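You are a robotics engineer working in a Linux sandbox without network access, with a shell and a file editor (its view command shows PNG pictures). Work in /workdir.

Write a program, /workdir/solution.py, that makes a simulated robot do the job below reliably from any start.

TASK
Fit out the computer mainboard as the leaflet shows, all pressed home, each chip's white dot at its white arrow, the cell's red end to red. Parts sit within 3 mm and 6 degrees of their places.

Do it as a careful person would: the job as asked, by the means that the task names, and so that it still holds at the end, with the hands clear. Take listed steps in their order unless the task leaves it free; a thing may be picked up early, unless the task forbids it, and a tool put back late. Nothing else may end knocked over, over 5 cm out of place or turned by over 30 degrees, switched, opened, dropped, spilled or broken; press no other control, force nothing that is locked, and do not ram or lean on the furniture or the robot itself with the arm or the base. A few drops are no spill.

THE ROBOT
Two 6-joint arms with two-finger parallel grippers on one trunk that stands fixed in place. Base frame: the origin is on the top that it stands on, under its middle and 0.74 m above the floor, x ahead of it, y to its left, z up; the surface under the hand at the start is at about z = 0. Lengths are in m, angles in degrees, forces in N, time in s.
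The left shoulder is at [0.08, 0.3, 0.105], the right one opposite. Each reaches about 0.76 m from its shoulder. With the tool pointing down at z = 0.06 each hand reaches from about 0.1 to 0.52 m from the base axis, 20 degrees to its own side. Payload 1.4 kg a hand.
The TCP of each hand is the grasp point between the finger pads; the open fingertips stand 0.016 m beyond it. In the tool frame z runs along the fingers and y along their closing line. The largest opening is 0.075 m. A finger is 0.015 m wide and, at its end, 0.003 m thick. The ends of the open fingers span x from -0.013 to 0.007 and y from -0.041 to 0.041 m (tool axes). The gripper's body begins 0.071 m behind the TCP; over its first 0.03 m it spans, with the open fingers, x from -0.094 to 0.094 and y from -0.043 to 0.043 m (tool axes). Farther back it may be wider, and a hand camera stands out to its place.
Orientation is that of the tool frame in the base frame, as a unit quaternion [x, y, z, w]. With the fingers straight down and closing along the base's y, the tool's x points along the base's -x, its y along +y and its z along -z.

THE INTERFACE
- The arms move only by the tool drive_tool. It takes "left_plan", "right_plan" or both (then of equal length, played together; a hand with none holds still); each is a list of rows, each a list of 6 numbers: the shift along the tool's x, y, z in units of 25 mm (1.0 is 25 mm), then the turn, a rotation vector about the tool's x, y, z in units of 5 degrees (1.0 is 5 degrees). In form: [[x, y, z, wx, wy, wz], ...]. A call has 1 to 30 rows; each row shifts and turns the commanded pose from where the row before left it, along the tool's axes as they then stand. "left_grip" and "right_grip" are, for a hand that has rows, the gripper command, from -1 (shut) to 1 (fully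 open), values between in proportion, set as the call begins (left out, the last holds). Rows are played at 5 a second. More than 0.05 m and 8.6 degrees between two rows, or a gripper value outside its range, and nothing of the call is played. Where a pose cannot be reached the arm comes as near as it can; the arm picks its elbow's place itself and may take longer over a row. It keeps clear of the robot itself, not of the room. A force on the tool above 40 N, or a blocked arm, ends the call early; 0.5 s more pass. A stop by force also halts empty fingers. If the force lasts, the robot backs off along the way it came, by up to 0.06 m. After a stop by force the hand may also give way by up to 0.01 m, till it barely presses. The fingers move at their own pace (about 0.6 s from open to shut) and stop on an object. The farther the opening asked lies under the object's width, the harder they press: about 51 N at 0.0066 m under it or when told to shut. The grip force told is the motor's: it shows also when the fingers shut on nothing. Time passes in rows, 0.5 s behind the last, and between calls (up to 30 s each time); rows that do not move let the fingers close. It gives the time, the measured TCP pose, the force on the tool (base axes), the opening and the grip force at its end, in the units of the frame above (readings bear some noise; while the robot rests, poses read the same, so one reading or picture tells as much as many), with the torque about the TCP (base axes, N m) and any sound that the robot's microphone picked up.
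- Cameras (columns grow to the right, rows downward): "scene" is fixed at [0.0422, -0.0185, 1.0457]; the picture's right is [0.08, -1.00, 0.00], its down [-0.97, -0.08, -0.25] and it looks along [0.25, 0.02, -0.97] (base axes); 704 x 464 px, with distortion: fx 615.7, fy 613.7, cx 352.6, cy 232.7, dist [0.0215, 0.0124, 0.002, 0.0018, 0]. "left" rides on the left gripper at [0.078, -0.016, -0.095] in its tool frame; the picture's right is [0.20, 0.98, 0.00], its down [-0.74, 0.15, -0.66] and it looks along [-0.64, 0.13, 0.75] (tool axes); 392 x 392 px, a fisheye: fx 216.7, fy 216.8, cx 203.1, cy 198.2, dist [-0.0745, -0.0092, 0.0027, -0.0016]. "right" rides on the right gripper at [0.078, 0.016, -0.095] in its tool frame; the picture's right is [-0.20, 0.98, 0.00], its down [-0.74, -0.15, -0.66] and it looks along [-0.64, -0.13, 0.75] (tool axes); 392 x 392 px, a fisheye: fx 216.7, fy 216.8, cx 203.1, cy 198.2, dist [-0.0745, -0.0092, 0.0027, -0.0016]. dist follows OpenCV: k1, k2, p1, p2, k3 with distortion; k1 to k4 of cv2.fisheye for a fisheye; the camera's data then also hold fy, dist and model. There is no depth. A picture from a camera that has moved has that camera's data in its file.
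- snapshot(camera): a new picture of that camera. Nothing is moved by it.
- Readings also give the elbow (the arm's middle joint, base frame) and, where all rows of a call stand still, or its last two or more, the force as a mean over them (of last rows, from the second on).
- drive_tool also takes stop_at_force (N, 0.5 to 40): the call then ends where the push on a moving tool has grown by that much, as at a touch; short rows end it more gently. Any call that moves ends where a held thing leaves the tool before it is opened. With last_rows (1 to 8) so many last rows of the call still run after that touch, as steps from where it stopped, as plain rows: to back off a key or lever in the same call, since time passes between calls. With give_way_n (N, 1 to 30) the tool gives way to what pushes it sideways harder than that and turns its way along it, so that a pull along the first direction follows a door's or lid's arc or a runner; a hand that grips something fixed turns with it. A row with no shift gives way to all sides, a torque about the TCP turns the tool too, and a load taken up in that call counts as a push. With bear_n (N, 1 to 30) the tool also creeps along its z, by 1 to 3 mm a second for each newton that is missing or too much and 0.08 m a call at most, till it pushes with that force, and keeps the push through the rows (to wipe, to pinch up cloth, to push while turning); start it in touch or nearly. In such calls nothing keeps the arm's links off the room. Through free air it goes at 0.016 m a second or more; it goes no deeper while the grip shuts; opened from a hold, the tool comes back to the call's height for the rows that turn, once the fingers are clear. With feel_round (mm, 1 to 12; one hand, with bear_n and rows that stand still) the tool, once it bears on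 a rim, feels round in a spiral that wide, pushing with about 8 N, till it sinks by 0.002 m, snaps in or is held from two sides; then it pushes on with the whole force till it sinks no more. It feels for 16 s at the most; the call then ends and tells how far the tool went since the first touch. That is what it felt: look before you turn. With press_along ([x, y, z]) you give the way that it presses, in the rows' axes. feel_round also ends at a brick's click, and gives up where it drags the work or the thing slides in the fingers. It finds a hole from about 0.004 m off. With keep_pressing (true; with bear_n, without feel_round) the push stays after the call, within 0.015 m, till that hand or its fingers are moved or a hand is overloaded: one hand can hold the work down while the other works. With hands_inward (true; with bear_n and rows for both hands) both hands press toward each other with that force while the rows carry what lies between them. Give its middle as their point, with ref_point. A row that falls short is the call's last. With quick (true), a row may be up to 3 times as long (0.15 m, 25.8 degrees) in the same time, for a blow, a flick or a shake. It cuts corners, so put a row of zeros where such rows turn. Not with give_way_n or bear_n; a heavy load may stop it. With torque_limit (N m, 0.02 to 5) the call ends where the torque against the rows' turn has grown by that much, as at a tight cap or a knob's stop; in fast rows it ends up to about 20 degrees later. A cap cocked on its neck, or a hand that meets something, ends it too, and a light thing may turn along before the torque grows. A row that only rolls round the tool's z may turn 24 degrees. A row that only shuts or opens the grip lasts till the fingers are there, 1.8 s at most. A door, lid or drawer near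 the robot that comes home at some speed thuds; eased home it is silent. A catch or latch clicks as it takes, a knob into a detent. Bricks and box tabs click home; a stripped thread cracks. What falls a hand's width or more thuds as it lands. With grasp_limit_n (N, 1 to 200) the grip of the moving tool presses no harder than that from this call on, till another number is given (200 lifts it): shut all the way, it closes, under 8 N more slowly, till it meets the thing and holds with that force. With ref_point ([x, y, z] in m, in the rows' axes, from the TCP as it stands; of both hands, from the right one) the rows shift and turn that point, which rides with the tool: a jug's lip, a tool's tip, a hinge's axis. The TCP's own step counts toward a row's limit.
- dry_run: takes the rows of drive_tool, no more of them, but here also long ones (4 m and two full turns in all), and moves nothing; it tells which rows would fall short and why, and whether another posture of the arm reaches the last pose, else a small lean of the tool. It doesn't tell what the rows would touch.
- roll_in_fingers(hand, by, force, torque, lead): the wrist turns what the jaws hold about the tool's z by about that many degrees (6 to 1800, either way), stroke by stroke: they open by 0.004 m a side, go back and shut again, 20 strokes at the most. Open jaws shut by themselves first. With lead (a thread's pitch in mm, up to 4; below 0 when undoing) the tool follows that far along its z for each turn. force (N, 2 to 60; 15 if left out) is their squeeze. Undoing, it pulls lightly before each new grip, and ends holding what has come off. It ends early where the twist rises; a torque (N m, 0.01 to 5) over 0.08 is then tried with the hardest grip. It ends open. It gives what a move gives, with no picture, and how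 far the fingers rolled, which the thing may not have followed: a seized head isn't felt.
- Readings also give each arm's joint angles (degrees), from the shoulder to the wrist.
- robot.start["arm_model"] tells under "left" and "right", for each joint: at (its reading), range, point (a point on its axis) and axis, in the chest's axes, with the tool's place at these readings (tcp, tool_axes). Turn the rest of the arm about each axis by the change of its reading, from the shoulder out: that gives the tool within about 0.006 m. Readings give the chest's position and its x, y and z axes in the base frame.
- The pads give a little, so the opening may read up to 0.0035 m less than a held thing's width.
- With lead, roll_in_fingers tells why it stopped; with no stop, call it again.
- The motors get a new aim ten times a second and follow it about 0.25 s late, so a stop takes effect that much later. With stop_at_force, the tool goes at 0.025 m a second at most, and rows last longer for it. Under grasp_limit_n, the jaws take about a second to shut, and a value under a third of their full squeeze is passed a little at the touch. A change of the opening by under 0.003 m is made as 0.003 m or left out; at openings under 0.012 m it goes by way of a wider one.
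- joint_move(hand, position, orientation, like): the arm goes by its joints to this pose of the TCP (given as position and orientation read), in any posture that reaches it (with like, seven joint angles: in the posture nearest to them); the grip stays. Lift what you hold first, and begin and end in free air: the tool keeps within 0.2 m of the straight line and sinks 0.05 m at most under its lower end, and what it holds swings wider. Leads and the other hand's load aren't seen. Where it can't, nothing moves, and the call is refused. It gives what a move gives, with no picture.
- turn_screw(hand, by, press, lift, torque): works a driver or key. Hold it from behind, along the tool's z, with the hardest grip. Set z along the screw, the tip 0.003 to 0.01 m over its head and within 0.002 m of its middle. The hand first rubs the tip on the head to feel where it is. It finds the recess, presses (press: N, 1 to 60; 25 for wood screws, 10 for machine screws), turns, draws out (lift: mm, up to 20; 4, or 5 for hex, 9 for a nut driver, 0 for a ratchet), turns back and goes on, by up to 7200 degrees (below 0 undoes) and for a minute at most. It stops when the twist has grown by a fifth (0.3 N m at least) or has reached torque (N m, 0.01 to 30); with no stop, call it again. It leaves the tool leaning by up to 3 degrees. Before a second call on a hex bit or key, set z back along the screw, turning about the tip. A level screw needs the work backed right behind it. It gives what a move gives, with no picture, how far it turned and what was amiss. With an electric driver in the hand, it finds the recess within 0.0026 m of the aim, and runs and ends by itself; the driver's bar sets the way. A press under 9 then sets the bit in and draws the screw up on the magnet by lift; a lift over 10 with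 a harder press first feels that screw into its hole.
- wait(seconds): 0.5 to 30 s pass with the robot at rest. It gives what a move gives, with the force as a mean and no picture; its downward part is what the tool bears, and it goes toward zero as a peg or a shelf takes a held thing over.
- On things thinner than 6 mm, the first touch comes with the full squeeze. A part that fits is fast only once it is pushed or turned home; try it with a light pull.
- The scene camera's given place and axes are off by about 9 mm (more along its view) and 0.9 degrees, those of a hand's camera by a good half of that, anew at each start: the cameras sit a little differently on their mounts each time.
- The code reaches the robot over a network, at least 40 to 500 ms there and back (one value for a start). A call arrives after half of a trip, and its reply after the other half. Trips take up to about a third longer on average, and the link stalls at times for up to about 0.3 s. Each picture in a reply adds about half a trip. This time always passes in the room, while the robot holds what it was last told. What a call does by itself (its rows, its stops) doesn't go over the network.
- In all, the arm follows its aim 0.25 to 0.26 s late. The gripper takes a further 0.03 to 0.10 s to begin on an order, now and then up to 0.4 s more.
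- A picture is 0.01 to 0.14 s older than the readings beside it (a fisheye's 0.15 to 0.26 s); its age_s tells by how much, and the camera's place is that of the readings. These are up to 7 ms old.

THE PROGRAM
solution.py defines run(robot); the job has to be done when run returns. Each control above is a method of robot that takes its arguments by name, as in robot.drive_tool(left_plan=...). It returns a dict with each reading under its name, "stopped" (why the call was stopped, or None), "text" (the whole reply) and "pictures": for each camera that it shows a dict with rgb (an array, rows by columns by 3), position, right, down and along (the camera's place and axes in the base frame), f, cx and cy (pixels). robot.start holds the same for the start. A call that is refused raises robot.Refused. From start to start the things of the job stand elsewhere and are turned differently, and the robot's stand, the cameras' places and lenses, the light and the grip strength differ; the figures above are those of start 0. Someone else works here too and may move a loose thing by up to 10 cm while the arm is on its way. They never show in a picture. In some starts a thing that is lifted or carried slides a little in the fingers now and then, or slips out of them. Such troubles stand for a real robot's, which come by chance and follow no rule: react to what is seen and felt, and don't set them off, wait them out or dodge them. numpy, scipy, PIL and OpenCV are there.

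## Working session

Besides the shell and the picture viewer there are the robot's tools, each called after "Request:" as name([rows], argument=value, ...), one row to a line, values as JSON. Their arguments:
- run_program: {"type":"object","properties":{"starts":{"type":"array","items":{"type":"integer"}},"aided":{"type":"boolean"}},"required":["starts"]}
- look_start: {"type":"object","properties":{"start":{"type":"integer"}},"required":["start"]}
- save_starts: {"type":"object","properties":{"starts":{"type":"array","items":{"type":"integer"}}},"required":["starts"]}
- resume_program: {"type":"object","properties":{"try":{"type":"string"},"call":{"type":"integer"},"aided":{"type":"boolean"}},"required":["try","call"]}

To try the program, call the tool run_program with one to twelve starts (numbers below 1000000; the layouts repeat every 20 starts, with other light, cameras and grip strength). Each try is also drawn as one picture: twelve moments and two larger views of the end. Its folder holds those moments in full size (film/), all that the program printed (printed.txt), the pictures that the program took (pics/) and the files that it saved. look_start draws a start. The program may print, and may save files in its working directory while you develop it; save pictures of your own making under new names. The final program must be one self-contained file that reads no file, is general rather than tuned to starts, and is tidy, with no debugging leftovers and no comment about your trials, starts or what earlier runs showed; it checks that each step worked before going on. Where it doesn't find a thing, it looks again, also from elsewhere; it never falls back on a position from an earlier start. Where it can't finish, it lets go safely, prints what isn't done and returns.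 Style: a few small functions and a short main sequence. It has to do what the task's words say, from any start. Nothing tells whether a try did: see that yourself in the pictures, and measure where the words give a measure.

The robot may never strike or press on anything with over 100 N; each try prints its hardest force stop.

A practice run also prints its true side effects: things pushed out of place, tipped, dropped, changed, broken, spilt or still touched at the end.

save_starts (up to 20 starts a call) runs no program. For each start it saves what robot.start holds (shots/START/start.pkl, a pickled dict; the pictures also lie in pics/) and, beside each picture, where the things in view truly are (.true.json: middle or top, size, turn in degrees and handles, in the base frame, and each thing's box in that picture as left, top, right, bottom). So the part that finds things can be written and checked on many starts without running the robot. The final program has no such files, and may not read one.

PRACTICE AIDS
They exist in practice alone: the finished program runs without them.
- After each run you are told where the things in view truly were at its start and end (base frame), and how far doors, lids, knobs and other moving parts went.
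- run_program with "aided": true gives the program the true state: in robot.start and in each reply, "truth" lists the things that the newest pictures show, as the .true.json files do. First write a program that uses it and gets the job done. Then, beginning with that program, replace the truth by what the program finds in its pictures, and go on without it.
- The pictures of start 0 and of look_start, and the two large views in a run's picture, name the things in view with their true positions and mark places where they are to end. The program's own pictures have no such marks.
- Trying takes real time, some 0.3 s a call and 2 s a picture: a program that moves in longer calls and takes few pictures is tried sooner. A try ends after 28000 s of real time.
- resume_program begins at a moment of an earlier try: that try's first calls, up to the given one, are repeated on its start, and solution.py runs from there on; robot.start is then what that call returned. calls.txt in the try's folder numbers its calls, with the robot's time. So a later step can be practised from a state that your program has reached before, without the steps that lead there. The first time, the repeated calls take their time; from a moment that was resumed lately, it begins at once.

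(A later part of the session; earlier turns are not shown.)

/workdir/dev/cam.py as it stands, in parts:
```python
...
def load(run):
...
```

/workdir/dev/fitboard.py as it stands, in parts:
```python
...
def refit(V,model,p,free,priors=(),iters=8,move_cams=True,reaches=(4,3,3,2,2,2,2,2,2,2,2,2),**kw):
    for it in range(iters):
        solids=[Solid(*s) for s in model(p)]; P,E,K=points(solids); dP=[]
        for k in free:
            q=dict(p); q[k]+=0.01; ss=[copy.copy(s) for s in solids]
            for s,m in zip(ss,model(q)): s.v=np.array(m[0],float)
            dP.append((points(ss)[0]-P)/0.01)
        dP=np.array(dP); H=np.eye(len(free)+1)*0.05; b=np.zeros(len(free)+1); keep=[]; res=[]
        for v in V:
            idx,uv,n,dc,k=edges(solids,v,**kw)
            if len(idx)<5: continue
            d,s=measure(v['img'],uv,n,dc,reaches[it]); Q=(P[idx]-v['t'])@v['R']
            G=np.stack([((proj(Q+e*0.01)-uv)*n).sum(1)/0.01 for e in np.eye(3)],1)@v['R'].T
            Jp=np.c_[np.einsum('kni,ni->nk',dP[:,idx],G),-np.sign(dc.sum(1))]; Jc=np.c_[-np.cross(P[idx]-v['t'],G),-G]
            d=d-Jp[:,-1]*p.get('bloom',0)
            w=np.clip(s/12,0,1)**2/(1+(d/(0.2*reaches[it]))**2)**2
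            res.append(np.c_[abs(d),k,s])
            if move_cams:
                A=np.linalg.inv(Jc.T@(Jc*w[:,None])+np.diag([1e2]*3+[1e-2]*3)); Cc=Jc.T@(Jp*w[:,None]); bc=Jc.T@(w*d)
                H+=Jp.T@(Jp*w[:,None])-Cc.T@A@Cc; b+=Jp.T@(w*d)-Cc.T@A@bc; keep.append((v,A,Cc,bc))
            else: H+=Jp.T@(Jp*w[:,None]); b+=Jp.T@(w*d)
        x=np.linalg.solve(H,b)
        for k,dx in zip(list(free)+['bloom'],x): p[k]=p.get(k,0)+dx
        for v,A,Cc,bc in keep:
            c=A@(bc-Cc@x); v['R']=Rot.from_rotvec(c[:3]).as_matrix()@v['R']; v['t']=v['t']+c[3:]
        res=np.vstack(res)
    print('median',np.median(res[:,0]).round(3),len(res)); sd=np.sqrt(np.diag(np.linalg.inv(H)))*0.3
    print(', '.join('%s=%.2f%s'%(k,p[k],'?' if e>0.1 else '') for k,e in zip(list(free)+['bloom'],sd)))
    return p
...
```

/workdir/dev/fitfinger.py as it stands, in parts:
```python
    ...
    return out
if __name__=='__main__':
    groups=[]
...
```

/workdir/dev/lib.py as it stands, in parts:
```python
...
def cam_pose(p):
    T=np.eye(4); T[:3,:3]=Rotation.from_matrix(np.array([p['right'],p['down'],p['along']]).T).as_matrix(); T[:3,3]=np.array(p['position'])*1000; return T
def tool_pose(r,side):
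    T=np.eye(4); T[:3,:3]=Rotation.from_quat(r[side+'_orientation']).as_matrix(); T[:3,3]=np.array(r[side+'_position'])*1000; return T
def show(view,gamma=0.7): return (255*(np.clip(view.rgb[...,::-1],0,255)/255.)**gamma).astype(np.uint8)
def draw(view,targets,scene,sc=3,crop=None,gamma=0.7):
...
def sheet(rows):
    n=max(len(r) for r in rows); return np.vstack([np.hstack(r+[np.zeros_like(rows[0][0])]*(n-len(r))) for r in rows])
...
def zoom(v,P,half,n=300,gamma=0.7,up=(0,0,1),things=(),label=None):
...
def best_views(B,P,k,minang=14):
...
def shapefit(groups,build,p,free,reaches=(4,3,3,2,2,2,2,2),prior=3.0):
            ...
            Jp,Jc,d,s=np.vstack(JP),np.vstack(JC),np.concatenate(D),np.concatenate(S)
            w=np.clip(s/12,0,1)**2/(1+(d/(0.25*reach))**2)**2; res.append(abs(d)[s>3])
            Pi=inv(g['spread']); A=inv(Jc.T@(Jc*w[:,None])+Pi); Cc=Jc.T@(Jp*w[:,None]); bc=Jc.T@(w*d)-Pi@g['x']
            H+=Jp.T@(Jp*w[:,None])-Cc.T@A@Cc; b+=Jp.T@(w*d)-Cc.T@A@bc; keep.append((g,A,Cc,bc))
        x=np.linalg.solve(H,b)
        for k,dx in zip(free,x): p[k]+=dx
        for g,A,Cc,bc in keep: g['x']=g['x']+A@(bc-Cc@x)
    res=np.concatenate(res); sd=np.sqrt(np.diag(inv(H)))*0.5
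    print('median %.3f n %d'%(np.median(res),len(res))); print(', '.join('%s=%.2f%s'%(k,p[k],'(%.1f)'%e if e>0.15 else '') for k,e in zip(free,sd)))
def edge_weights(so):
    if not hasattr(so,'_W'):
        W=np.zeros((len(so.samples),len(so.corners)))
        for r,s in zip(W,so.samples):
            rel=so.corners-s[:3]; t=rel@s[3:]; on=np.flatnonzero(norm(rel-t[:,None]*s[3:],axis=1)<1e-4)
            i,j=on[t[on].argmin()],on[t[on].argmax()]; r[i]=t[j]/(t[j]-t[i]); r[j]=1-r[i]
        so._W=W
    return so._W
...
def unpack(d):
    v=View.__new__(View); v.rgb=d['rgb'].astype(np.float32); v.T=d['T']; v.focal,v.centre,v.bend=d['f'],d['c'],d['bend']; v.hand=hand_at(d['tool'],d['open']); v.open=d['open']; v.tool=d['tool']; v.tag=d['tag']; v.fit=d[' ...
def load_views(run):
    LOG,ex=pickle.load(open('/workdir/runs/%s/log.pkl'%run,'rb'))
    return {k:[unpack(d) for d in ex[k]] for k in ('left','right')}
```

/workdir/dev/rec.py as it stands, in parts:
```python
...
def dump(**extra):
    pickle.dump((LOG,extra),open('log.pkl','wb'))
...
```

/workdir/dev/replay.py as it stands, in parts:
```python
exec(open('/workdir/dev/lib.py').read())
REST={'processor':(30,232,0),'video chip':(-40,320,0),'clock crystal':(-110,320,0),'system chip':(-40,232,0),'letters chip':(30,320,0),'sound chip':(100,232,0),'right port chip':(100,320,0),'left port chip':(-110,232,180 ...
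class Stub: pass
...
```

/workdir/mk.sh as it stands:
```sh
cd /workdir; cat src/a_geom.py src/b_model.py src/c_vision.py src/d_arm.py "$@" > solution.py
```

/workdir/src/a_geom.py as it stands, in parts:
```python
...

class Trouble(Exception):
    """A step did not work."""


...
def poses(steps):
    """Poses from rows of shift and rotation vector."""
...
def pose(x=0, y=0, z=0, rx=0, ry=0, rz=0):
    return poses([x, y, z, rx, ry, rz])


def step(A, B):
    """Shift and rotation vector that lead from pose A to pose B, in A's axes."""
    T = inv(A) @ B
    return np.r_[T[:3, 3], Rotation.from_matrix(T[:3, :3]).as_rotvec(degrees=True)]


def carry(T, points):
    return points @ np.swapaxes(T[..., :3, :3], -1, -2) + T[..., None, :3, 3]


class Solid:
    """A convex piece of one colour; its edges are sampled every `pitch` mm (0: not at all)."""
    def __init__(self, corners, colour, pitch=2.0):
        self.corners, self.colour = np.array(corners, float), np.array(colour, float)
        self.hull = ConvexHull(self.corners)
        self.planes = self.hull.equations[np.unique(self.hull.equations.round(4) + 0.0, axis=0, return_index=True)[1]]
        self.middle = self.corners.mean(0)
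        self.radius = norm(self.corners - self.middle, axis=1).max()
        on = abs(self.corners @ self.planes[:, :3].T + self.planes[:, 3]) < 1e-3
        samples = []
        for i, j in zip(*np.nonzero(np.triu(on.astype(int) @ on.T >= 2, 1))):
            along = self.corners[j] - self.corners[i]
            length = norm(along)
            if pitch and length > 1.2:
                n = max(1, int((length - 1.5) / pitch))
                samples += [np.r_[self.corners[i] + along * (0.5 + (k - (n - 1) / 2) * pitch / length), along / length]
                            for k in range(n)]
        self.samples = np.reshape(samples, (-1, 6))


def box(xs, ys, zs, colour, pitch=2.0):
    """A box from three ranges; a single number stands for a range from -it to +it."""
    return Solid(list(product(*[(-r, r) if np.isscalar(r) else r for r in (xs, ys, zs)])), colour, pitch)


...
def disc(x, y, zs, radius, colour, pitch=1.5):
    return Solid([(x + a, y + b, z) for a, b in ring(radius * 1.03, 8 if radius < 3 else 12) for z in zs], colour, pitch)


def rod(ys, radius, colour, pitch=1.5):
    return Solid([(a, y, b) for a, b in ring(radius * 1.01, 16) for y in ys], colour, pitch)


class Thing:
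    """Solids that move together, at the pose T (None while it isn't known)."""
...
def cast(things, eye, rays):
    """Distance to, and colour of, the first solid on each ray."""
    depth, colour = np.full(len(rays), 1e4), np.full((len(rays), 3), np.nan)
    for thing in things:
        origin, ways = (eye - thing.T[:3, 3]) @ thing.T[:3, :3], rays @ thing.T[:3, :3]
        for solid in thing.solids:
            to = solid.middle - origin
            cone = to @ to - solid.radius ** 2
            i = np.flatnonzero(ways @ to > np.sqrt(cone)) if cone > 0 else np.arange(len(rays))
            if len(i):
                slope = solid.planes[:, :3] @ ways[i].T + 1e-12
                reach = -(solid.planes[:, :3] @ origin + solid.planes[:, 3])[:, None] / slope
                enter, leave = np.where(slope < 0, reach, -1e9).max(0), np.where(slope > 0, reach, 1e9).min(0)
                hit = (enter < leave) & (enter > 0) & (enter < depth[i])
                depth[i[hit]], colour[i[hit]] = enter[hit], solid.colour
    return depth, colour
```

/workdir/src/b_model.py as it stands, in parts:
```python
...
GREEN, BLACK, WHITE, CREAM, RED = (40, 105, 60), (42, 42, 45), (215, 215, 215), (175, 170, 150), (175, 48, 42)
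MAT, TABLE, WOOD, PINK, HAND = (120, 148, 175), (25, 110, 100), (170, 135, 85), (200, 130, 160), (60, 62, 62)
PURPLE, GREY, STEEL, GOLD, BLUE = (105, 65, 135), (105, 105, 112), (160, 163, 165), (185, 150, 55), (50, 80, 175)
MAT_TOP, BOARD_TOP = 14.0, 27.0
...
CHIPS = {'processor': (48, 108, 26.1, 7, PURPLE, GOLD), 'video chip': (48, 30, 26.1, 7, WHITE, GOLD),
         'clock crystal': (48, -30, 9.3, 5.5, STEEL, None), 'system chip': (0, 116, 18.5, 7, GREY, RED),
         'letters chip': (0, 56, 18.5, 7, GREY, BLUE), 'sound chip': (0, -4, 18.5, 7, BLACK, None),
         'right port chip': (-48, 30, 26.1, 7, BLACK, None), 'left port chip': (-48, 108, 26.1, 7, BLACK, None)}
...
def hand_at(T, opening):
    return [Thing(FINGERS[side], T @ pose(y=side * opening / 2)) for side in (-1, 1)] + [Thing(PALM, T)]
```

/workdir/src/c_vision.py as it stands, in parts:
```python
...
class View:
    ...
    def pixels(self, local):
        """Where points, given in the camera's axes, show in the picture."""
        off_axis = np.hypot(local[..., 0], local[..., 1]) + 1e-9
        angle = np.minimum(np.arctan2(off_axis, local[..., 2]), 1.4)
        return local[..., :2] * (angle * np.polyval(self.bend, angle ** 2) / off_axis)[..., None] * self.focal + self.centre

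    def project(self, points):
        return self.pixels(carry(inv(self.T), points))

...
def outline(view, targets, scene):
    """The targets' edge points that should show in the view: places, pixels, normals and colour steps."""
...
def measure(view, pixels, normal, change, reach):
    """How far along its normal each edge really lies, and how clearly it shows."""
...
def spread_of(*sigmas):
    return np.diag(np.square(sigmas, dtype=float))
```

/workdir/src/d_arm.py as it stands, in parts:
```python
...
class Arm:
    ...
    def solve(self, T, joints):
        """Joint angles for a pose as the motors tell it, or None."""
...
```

```bash
cd /workdir; cat >> dev/lib.py <<'EOF'
def all_views():
    out=[]
    for run in ('003_start0','004_start14','004_start18','005_start14'):
        for side,ds in pickle.load(open('/workdir/tmp/%s.pkl'%run,'rb')).items():
            last=[]
            for d in ds:
                v=unpack(d); v.run=run; v.side=side; v.start=int(run.split('start')[1]); v.dull=1 if (v.start,side) in ((0,'left'),(14,'right'),(18,'right'),(18,'left')) else 1.2
                if any(abs(step(v.T,T)).max()<7 for T in last): continue
                last.append(v.T); out.append(v)
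    return out
def truth(start):
    T=json.load(open('/workdir/shots/%d/pics/000_scene.true.json'%start))['things']
    for c in ('left','right'): T+=json.load(open('/workdir/shots/%d/pics/000_%s.true.json'%(start,c)))['things']
    return T
EOF
python - <<'EOF'
exec(open('/workdir/dev/lib.py').read())
V=all_views(); print(len(V))
rows=[]
for P,h in (((52,-70,33),20),((-49,-22,31),22),((54,-119,31),28)):
    rows.append([zoom(v,P,h,300,0.55) for v in best_views(V,P,6,22)])
for st in (14,18,0):
    for nm,h in (('modulator can',32),('heat sink',36)):
        t=[t for t in truth(st) if t['name']==nm]
        if not t: continue
        P=np.array(t[0]['centre'])*1000-[363,26,0]; print(st,t[0])
        r=[zoom(v,P,h,300,0.6) for v in best_views([v for v in V if v.start==st],P,6,16)]
        if r and (st,nm) not in ((0,'heat sink'),(18,'heat sink')): rows.append(r)
cv2.imwrite('tmp/a.png',sheet(rows))
EOF
```

```text
178
14 {'name': 'modulator can', 'centre': [0.345, -0.349, 0.019], 'size': [0.044, 0.036, 0.024], 'yaw': 39.0, 'tilt': 26, 'foot_top_z': [-0.004, 0.042]}
14 {'name': 'heat sink', 'centre': [0.256, -0.307, 0.023], 'size': [0.057, 0.019, 0.018], 'yaw': -21.0, 'tilt': 0, 'foot_top_z': [0.014, 0.032], 'box': [498, 302, 523, 329]}
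18 {'name': 'modulator can', 'centre': [0.305, -0.317, 0.023], 'size': [0.044, 0.036, 0.024], 'yaw': 87.0, 'tilt': 13, 'foot_top_z': [0.007, 0.039], 'box': [527, 221, 556, 243]}
18 {'name': 'heat sink', 'centre': [0.517, -0.354, 0.009], 'size': [0.057, 0.019, 0.018], 'yaw': 45.0, 'tilt': 0, 'foot_top_z': [0.0, 0.018]}
0 {'name': 'modulator can', 'centre': [0.394, -0.345, 0.021], 'size': [0.044, 0.036, 0.024], 'yaw': -175.0, 'tilt': 21, 'foot_top_z': [0.003, 0.039], 'box': [541, 179, 565, 206]}
0 {'name': 'heat sink', 'centre': [0.195, -0.231, 0.016], 'size': [0.057, 0.019, 0.018], 'yaw': -139.0, 'tilt': 15, 'foot_top_z': [0.0, 0.031], 'box': [469, 284, 500, 318]}
```

View /workdir/tmp/a.png

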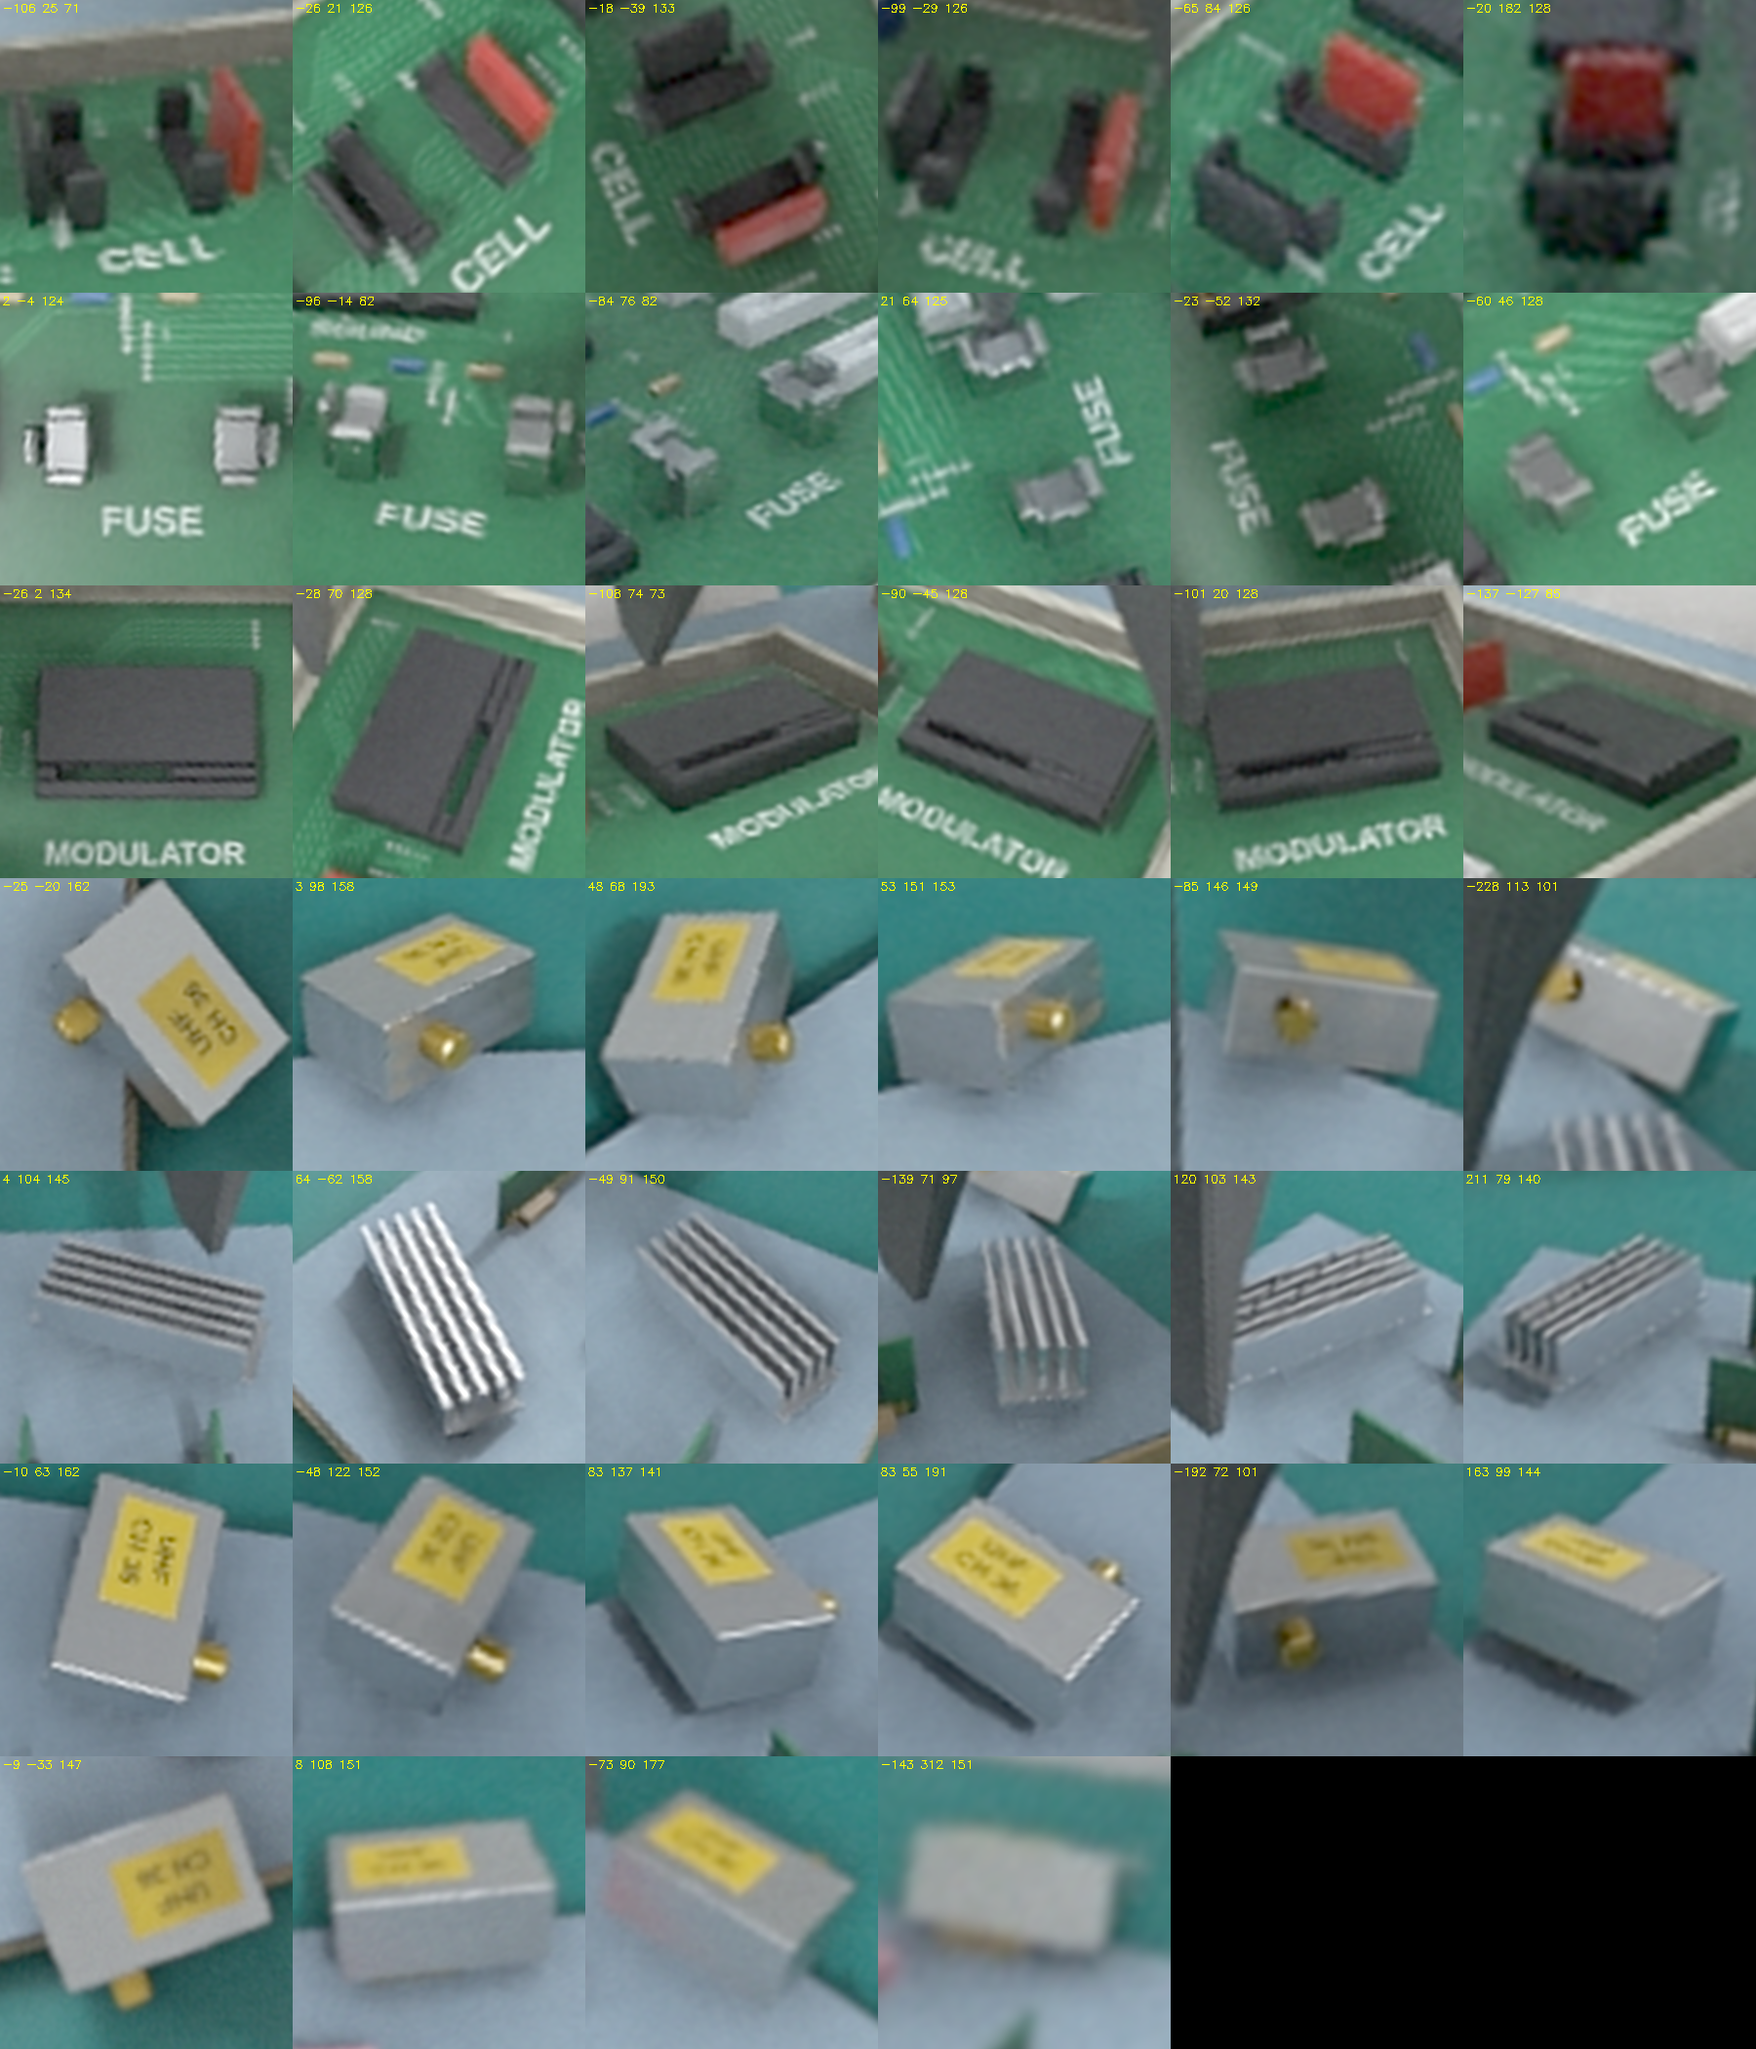

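```bash
cd /workdir; python - <<'EOF'
s=open('src/a_geom.py').read()
s=s.replace('''                enter, leave = np.where(slope < 0, reach, -1e9).max(0), np.where(slope > 0, reach, 1e9).min(0)
                hit = (enter < leave) & (enter > 0) & (enter < depth[i])
                depth[i[hit]], colour[i[hit]] = enter[hit], solid.colour
''','''                fronts = np.where(slope < 0, reach, -1e9)
                enter, leave = fronts.max(0), np.where(slope > 0, reach, 1e9).min(0)
                hit = (enter < leave) & (enter > 0) & (enter < depth[i])
                depth[i[hit]], colour[i[hit]] = enter[hit], solid.colour
                if solid.mirrors:
                    colour[i[hit & (solid.planes[fronts.argmax(0), :3] @ thing.T[2, :3] < 0.6)]] = np.nan
''')
s=s.replace('''        self.hull = ConvexHull(self.corners)
''','''        self.hull, self.mirrors = ConvexHull(self.corners), colour == METAL
''')
s=s.replace('''class Trouble''','''METAL = (158, 160, 163)  # bare metal has this colour facing up; facing sideways it mirrors what is around


class Trouble''').replace("Rotation\n\n\nMETAL","Rotation\n\nMETAL")
open('src/a_geom.py','w').write(s)
EOF
cat > dev/fitall.py <<'EOF'
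exec(open('/workdir/dev/lib.py').read())
from functools import lru_cache
import inspect
def cached(f):
    names=list(inspect.signature(f).parameters); g=lru_cache(400)(lambda *a:Thing(f(*a)))
    def h(p,T,**kw):
        t=copy.copy(g(*[kw[n] if n in kw else p[n] for n in names])); t.T=T; return t
    return h
MEMG=(45,115,62)
@cached
def base(zb,th,tx,ty,tw):
    S=[box(tx-tw,ty-tw,(15,zb-1.7),CREAM,0),box(84.5,153,(zb-1.6,zb),GREEN,0)]
    for s in (-1,1): S+=[box((s*(tx-tw),s*tx),ty,(MAT_TOP,zb+th),CREAM,4),box(tx,(s*(ty-tw),s*ty),(MAT_TOP,zb+th),CREAM,4)]
    return S
@cached
def socket(length,width,se,sw,hs,ar0,ar1,arw):
    end=length+se
    return [box(width+sw,end,(0,hs),BLACK,3),Solid([(a,end+b,h) for a,b in ((0,ar0),(arw,ar1),(-arw,ar1)) for h in (0,0.02)],WHITE,2)]
@cached
def slot(mw,ml,mh): return [box(mw,ml,(0,mh),WHITE,3)]
@cached
def modsock(dx0,dx1,dy0,dy1,dh): return [box((dx0,dx1),(dy1,dy0),(0,dh),BLACK)]
@cached
def holder(hw,hy,ht,hh,uw,uy,ut,uh,ui,uf):
    S=[box(hw,(-hy-ht,-hy),(0,hh),RED,1.5),box(hw,(hy,hy+ht),(0,hh),BLACK,1.5)]
    for s in (-1,1): S+=[box(ui,(s*uy-ut,s*uy+ut),(0,uf),BLACK,1.5)]+[box((k*ui,k*uw),(s*uy-ut,s*uy+ut),(0,uh),BLACK,1.5) for k in (-1,1)]
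    return S
@cached
def clips(fw,fy,ft,fh): return [box(fw,(s*fy-ft,s*fy+ft),(0,fh),METAL,1) for s in (-1,1)]
@cached
def bench(matx,maty,bl,bw,bh):
    S=[box(matx,maty,(MAT_TOP-.05,MAT_TOP),MAT,4),box(matx-.01,maty-.01,(0,MAT_TOP-.05),WOOD,4),box(900,900,(-9,0),TABLE,0)]
    for s in (-1,1): S+=[box((s*89.5,s*(89.5+bw)),bl,(MAT_TOP,bh),WOOD,3),box(bl,(s*157.5,s*(157.5+bw)),(MAT_TOP,bh),WOOD,3)]
    return S
@cached
def chip(length,width,colour,mark,dl,dw,dot,dr,sr,gx,gy,ch):
    S=[box(width+dw,length+dl,(-ch,0),colour),disc(0,length+dl-dot,(0,0.03),dr,WHITE,1)]
    S+=[box((s*(width-.5),s*(width+1)),length-1,(-8,-2),(np.nan,)*3,0) for s in (-1,1)]
    S+=[box(width-1,length-1,(-14,-ch),(np.nan,)*3,0)]
    if mark: S.append(box(gx,gy,(0,0.05),mark) if mark==GOLD else disc(0,0,(0,0.05),sr,mark))
    return S
@cached
def memory(Ml,Mh,Mt,Cl,Cy,Cz0,Cz1,Ct):
    return [box(Mt,Ml,(0,Mh),MEMG)]+[box((-Mt-Ct,-Mt),(k*Cy-Cl,k*Cy+Cl),(Cz0,Cz1),BLACK) for k in (-1,0,1)]
@cached
def rack(Ry,Rl,Rw,Rh): return [box((k*1.0,k*Rw),(s*Ry-Rl,s*Ry+Rl),(0,Rh),WOOD) for s in (-1,1) for k in (-1,1)]
@cached
def cell(Er,El,Ek): return [rod((Ek,El),Er,BLUE),rod((-El,Ek),Er,RED)]
@cached
def cradle(Ky,Kt,Kw,Ki,Kh,Kf): return [b for s in (-1,1) for b in [box(Ki,(s*Ky-Kt,s*Ky+Kt),(0,Kf),WOOD,1.5)]+[box((k*Ki,k*Kw),(s*Ky-Kt,s*Ky+Kt),(0,Kh),WOOD,1.5) for k in (-1,1)]]
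@cached
def fuse(Fr,Fl,Fk): return [rod((-Fk,Fk),Fr,WHITE)]+[rod((s*Fk,s*Fl),Fr+.1,(np.nan,)*3,0) for s in (-1,1)]
@cached
def pink(Px0,Px1,Px2,Py0,Py1,Py2,Ph): return [box((Px0,Px1),(Py0,Py1),(0,Ph),PINK),box((Px1,Px2),(Py0,Py2),(0,Ph),PINK)]
REST={'processor':(30,232,0),'video chip':(-40,320,0),'clock crystal':(-110,320,0),'system chip':(-40,232,0),'letters chip':(30,320,0),'sound chip':(100,232,0),'right port chip':(100,320,0),'left port chip':(-110,232,180)}
p=dict(zb=27.5,th=6.3,tx=89,ty=157,tw=3.3,se=1.6,sw=3.5,hs=4.1,ar0=1.2,ar1=5.7,arw=5.4,mw=3.7,ml=47.8,mh=5.8,my=-95,mx=0,mdx=22,dx0=40.8,dx1=67.3,dy0=-98.1,dy1=-140.5,dh=5.3,
 hx=52,hyc=-69,hw=7,hy=13,ht=2,hh=12.5,uw=9.5,uy=8.5,ut=2,uh=8,ui=7.3,uf=3,fx=-49,fyc=-22,fw=5.3,fy=13,ft=2.7,fh=7,matx=150,maty=370,bl=20,bw=11,bh=26,
 dl=0,dw=0,dot=5,dr=1.75,sr=5,gx=5,gy=6,ch=4,cz=28,cx=0,cy=0,cy2=0,
 Ml=44.5,Mh=21,Mt=.7,Cl=9,Cy=28,Cz0=7,Cz1=17,Ct=2.5,Mx=-2,Mdx=39,My=-255,Mlean=0,Ry=30,Rl=6,Rw=4,Rh=3,Er=7,El=12,Ek=-7,Ex=114,Ey=-235,Ez=27,Ky=8.5,Kt=2,Kw=10,Ki=7.3,Kh=11,Kf=6,
 Fr=3,Fl=16,Fk=10,Fx=119,Fy=-320,Fz=26,Gy=12,Gt=2,Gw=6,Gi=3.3,Gh=11,Gf=9,Px0=57,Px1=80,Px2=90,Py0=-320,Py1=-310,Py2=-313,Ph=5,xa=48,xc=-48,xb=0,y1=108,y2=30,y3=116,y4=56,y5=-4,y6=-30)
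def build(p,v=None,g=None):
    g=type('P',(),p); z=g.zb; I=pose()
    T=[base(p,I),bench(p,I),modsock(p,pose(z=z)),holder(p,pose(g.hx,g.hyc,z)),clips(p,pose(g.fx,g.fyc,z))]
    XY=[(g.xa,g.y1),(g.xa,g.y2),(g.xa,g.y6),(g.xb,g.y3),(g.xb,g.y4),(g.xb,g.y5),(g.xc,g.y2),(g.xc,g.y1)]
    for (n,c),(x,y) in zip(CHIPS.items(),XY):
        T.append(socket(p,pose(x,y,z),length=c[2],width=c[3]))
        r=REST[n]; T.append(chip(p,pose(r[0]+g.cx,r[1]+(g.cy if r[1]<300 else g.cy2),g.cz,rz=r[2]),length=c[2],width=c[3],colour=c[4],mark=c[5]))
    for i in range(4): T+=[slot(p,pose(g.mx-i*g.mdx,g.my,z)),memory(p,pose(g.Mx-i*g.Mdx,g.My,14,ry=g.Mlean)),rack(p,pose(g.Mx-i*g.Mdx,g.My,14))]
    T+=[cell(p,pose(g.Ex,g.Ey,g.Ez)),cradle(p,pose(g.Ex,g.Ey,14)),fuse(p,pose(g.Fx,g.Fy,g.Fz)),cradle(p,pose(g.Fx,g.Fy,14),Ky=g.Gy,Kt=g.Gt,Kw=g.Gw,Ki=g.Gi,Kh=g.Gh,Kf=g.Gf),pink(p,pose(z=14))]
    return T
def fit(V,p,free,reaches,cams=True):
    from scipy.spatial import cKDTree
    for reach in reaches:
        tg=build(p); allP=np.vstack([carry(t.T,t.samples[:,:3]) for t in tg]); tree=cKDTree(allP); W=[edge_weights(s) for t in tg for s in t.solids]; dP=[]
        for k in free:
            q=dict(p); q[k]+=0.01; so=[(t,s) for t in build(q) for s in t.solids]
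            dP.append((np.vstack([carry(t.T,w@s.corners) for w,(t,s) in zip(W,so)])-allP)/0.01)
        dP=np.array(dP); H=np.eye(len(free))*0.3; b=np.zeros(len(free)); keep=[]; res=[]
        for v in V:
            if not hasattr(v,'T0'): v.T0=v.T; v.x=np.zeros(6)
            P,uv,n,dc=outline(v,tg,tg)
            if len(P)<5: continue
            d,s=measure(v,uv,n,dc,reach); idx=tree.query(P)[1]
            G=np.stack([((v.project(P+e*0.01)-uv)*n).sum(1)/0.01 for e in np.eye(3)],1); Jp=np.einsum('kni,ni->nk',dP[:,idx],G)
            cam=lambda x:v.tool@poses(x)@inv(v.tool)@v.T0
            Jc=np.stack([((v.pixels(carry(inv(cam(v.x+0.01*e)),P))-uv)*n).sum(1)/0.01 for e in np.eye(6)],1)
            w=np.clip(s/12,0,1)**2/(1+(d/(0.25*reach))**2)**2; res.append(abs(d)[s>3]); v.good=((abs(d)<0.7)&(s>3)).mean()
            Pi=inv(spread_of(1,1,1,.3,.3,.3))*(1 if cams else 1e6); A=inv(Jc.T@(Jc*w[:,None])+Pi); Cc=Jc.T@(Jp*w[:,None]); bc=Jc.T@(w*d)-(Pi@v.x if cams else 0)
            H+=Jp.T@(Jp*w[:,None])-Cc.T@A@Cc; b+=Jp.T@(w*d)-Cc.T@A@bc; keep.append((v,A,Cc,bc))
        x=np.linalg.solve(H,b)*1.4
        for k,dx in zip(free,x): p[k]+=dx
        for v,A,Cc,bc in keep: v.x=v.x+A@(bc-Cc@x); v.T=v.tool@poses(v.x)@inv(v.tool)@v.T0; v.hand=hand_at(v.tool@poses(v.x),v.open)
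    res=np.concatenate(res); sd=np.sqrt(np.diag(inv(H)))*0.5
    print('median %.3f n %d'%(np.median(res),len(res))); print(', '.join('%s=%.2f%s'%(k,p[k],'(%.1f)'%e if e>0.12 else '') for k,e in zip(free,sd)))
def picture(V,p,items):
    tg=build(p); cv2.imwrite('tmp/a.png',sheet([[zoom(v,P,h,300,0.6,things=tg) for v in best_views(V,P,6,22)] for P,h in items]))
if __name__=='__main__':
    V=[v for v in all_views() if v.fit>0.4 and v.count>30]
    fixed=('xb','y2','bh0')
    fit(V,p,[k for k in p if k not in fixed],(4,4,3,3,3,2,2,2))
    pickle.dump((V,p),open('tmp/F1.pkl','wb'))
    picture(V,p,(((52,-70,33),20),((-49,-22,31),22),((114,-235,27),20),((119,-320,24),22),((-42,-255,24),52),((70,-315,16),26)))
EOF
time python dev/fitall.py
```

```text
median 0.142 n 132326
zb=27.62, th=6.34, tx=88.67, ty=156.88, tw=3.23, se=1.49, sw=3.49, hs=4.16, ar0=1.17, ar1=5.78, arw=5.57, mw=3.70, ml=47.83, mh=5.95, my=-95.03, mx=-0.05, mdx=22.02, dx0=40.90, dx1=67.48, dy0=-98.08, dy1=-140.52, dh=5.03, hx=52.18, hyc=-68.18, hw=7.13, hy=13.26, ht=2.40, hh=12.52, uw=10.05, uy=8.00, ut=2.57, uh=8.51, ui=7.44, uf=3.27, fx=-49.96, fyc=-22.95, fw=6.00, fy=12.46, ft=2.87, fh=6.86, matx=149.09, maty=369.60, bl=17.90, bw=11.01, bh=25.31, dl=-0.18, dw=-0.19, dot=4.88, dr=1.68, sr=4.36, gx=5.51, gy=8.12, ch=5.19(0.3), cz=28.79, cx=-0.01, cy=0.25, cy2=0.31, Ml=44.76, Mh=20.91, Mt=0.56, Cl=8.98, Cy=27.05, Cz0=8.64, Cz1=18.79, Ct=2.55, Mx=-0.98, Mdx=39.08, My=-255.69, Mlean=-3.56, Ry=28.39, Rl=5.81, Rw=5.20, Rh=4.69, Er=7.40, El=11.98, Ek=-5.63, Ex=114.74, Ey=-235.54, Ez=26.93, Ky=9.32, Kt=2.04, Kw=9.48, Ki=6.59(0.4), Kh=12.18(0.2), Kf=6.25(0.3), Fr=2.45, Fl=16.00(0.9), Fk=10.00(0.9), Fx=118.36, Fy=-320.96, Fz=27.59, Gy=12.57, Gt=2.70, Gw=6.14, Gi=6.13, Gh=12.04(0.2), Gf=11.15(0.2), Px0=53.41, Px1=77.44(0.9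), Px2=89.60(0.9), Py0=-318.81(0.5), Py1=-305.17, Py2=-312.59(0.9), Ph=8.12(0.2), xa=48.02, xc=-47.99, y1=108.08, y3=116.06, y4=56.00, y5=-4.05, y6=-29.87
real	0m40.636s
user	1m13.848s
sys	0m0.740s
```

View /workdir/tmp/a.png

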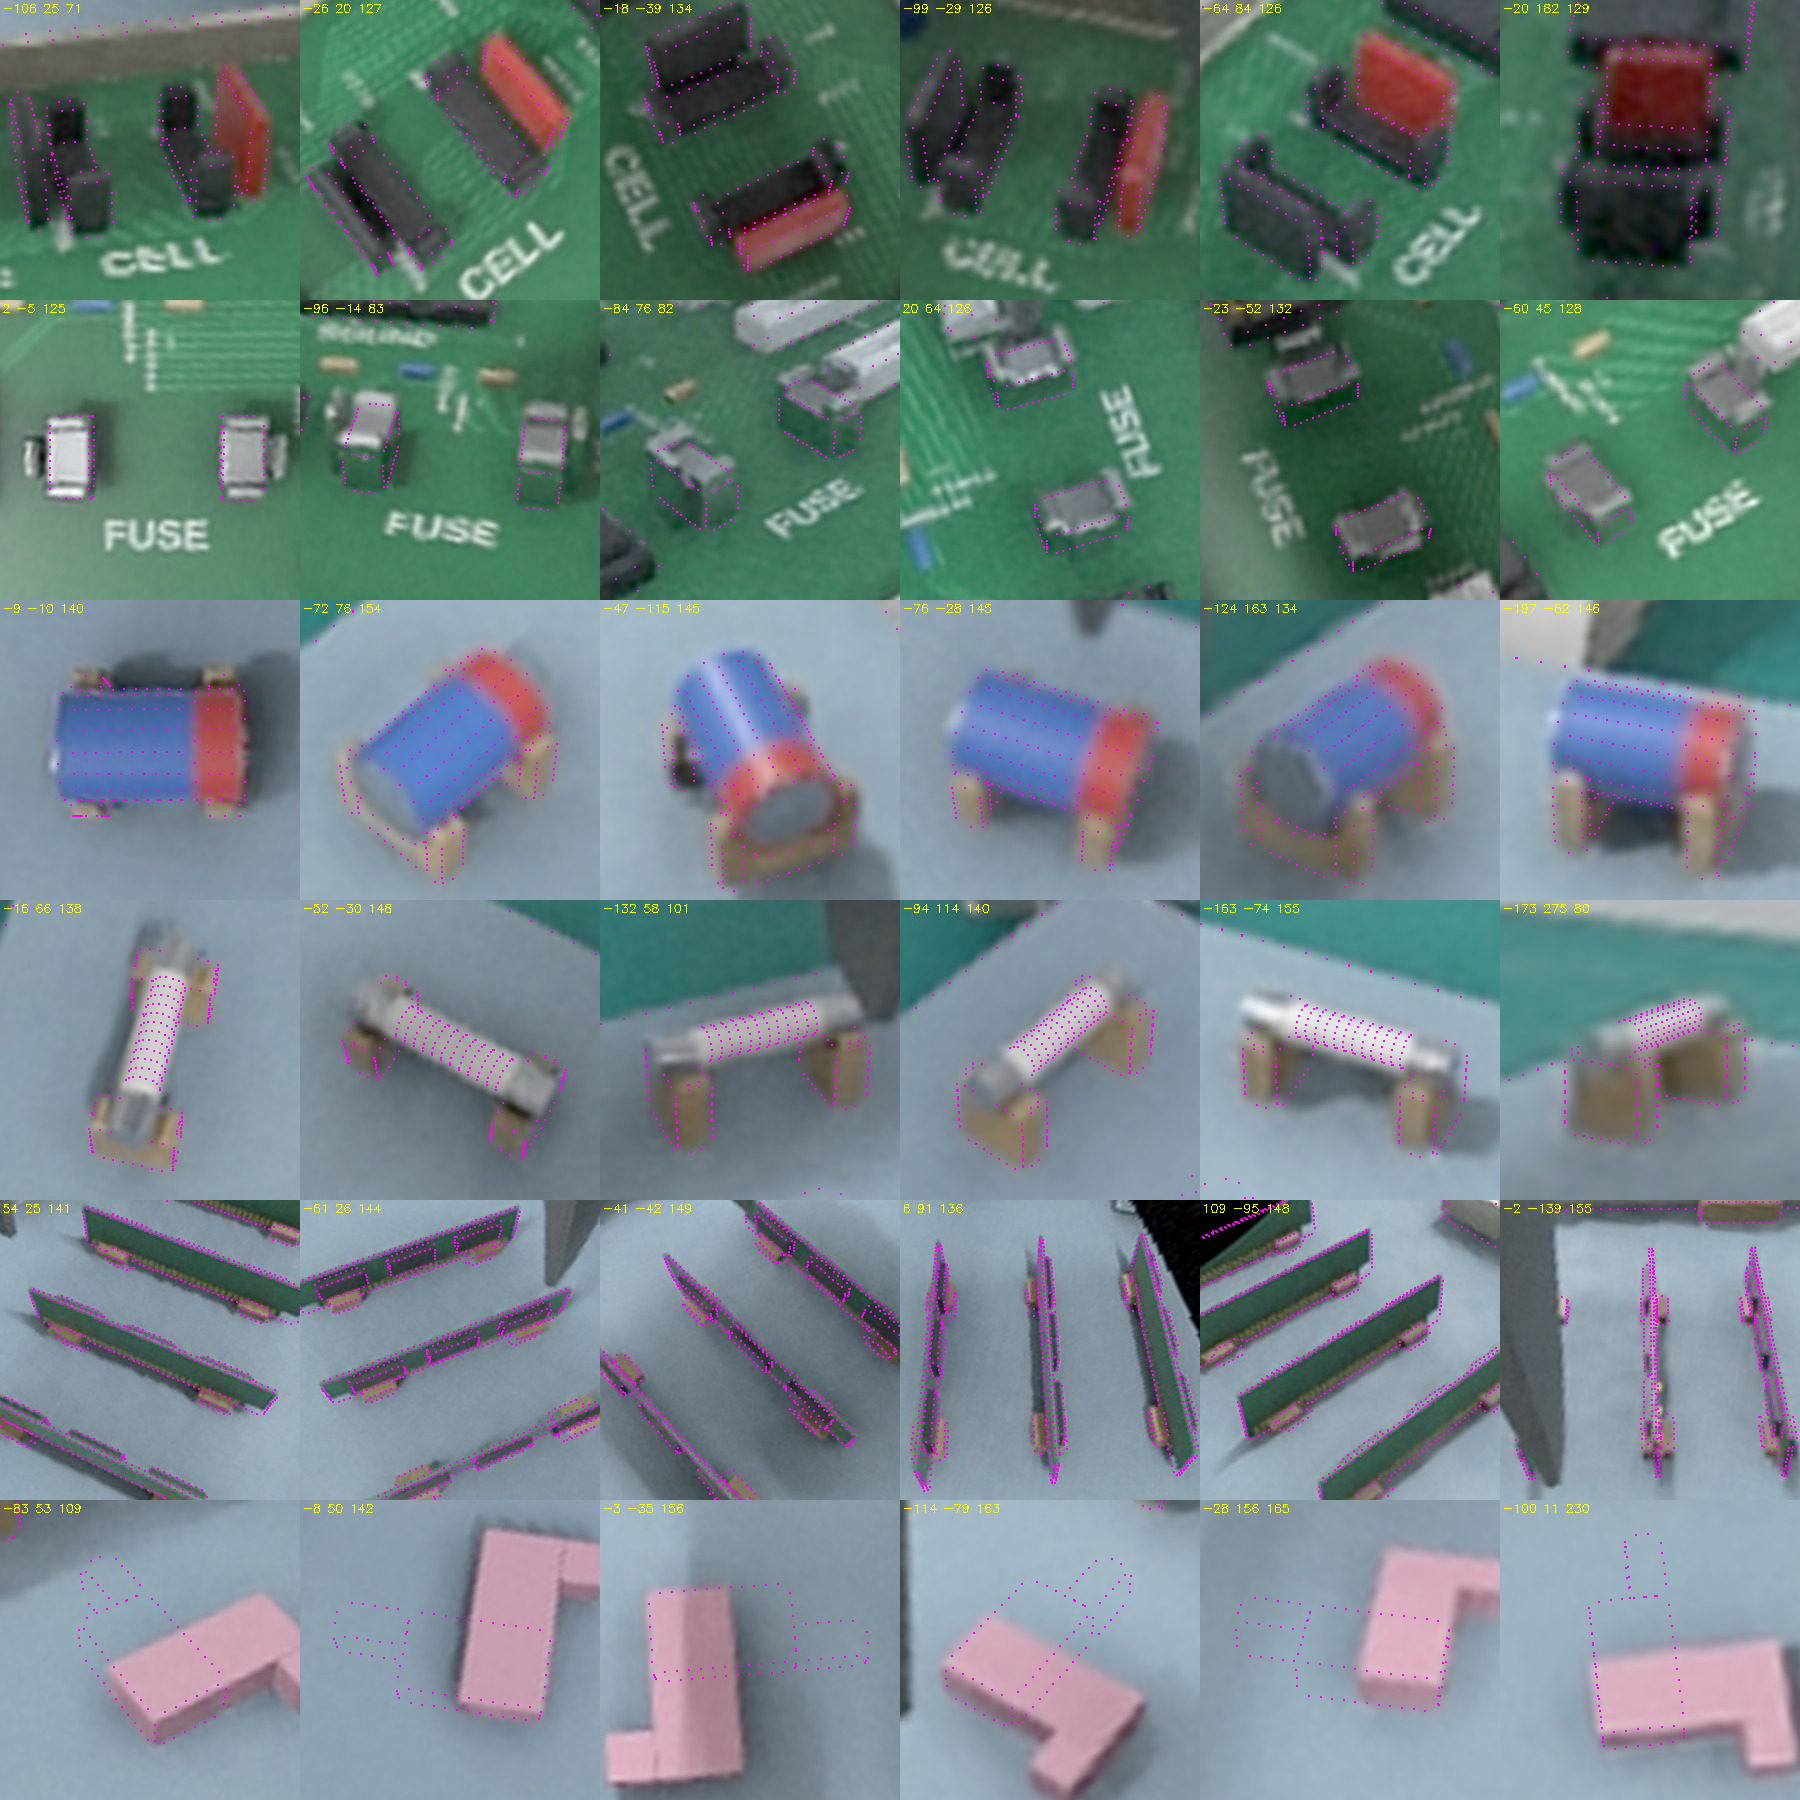

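```bash
cd /workdir; cat > dev/fitall2.py <<'EOF'
exec(open('/workdir/dev/fitall.py').read().split("if __name__")[0])
V,p=pickle.load(open('tmp/F1.pkl','rb'))
@cached
def pink(Px0,Px1,Px2,Py0,Py1,Py2,Ph): return [box((Px0,Px1),(Py0,Py1),(0,Ph),PINK),box((Px2,Px0),(Py0,Py2),(0,Ph),PINK)]
@cached
def ped(length,width,pw,pl,pz): return [box(width-pw,length-pl,(14,pz),PINK)]
p.update(Px0=53.4,Px1=68,Px2=42,Py0=-339,Py1=-305,Py2=-330,Ph=6,Gi=3.3,Gf=9,Gh=12,Fr=3,Fz=27,pw=1.5,pl=2,pz=23.5,ch=4.6)
b0=build
def build(p,v=None,g=None):
    T=b0(p); out=[]
    for i,(n,c) in enumerate(CHIPS.items()):
        if n in GONE:
            r=REST[n]; T[6+2*i]=ped(p,pose(r[0]+p['cx'],r[1]+p['cy']),length=c[2],width=c[3])
    return T
GONE=()
fit(V,p,'Px0 Px1 Px2 Py0 Py1 Py2 Ph gx gy sr dr dot dl dw cz cy cy2 Gh Gf Gw Gt Gy Fx Fy Fz Fr Fk zb matx maty Mlean Mx My'.split(),(6,6,4,4,3,3,3,2,2,2))
GONE=('system chip','processor','letters chip','video chip')
W=[]
for run in ('006_start0','006_start14'):
    vs=load_views(run)['left']; k=[i for i,v in enumerate(vs) if v.tag=='pre'][4]; W+=vs[k-1:k+4]
fit(W,p,['pw','pl','pz'],(4,4,3,3,2,2))
pickle.dump((V,p),open('tmp/F2.pkl','wb'))
tg=build(p); rows=[[zoom(v,P,h,300,0.6,things=tg) for v in best_views(W,P,3,5)+best_views(W,Q,3,5)] for P,Q,h in (((30,320,22),(30,232,22),32),)]
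GONE=(); tg=build(p)
rows+=[[zoom(v,P,h,300,0.6,things=tg) for v in best_views(V,P,6,22)] for P,h in (((60,-320,16),26),((30,232,26),30),((-40,320,26),30),((-110,320,26),16))]
cv2.imwrite('tmp/a.png',sheet(rows))
EOF
time python dev/fitall2.py
```

```text
median 0.140 n 130922
Px0=53.24, Px1=66.74, Px2=45.25, Py0=-336.36, Py1=-305.04, Py2=-329.17(0.1), Ph=7.13, gx=5.51, gy=8.11, sr=4.31, dr=1.68, dot=4.90, dl=-0.17, dw=-0.19, cz=28.79, cy=0.25, cy2=0.31, Gh=11.68(0.2), Gf=10.91(0.7), Gw=6.19, Gt=2.65, Gy=12.57, Fx=118.34, Fy=-320.92, Fz=27.61, Fr=2.46, Fk=9.99(0.9), zb=27.62, matx=149.08, maty=369.60, Mlean=-3.57, Mx=-0.97, My=-255.69
median 0.095 n 5611
pw=0.74, pl=4.51, pz=24.24
real	0m41.338s
user	1m14.891s
sys	0m0.831s
```

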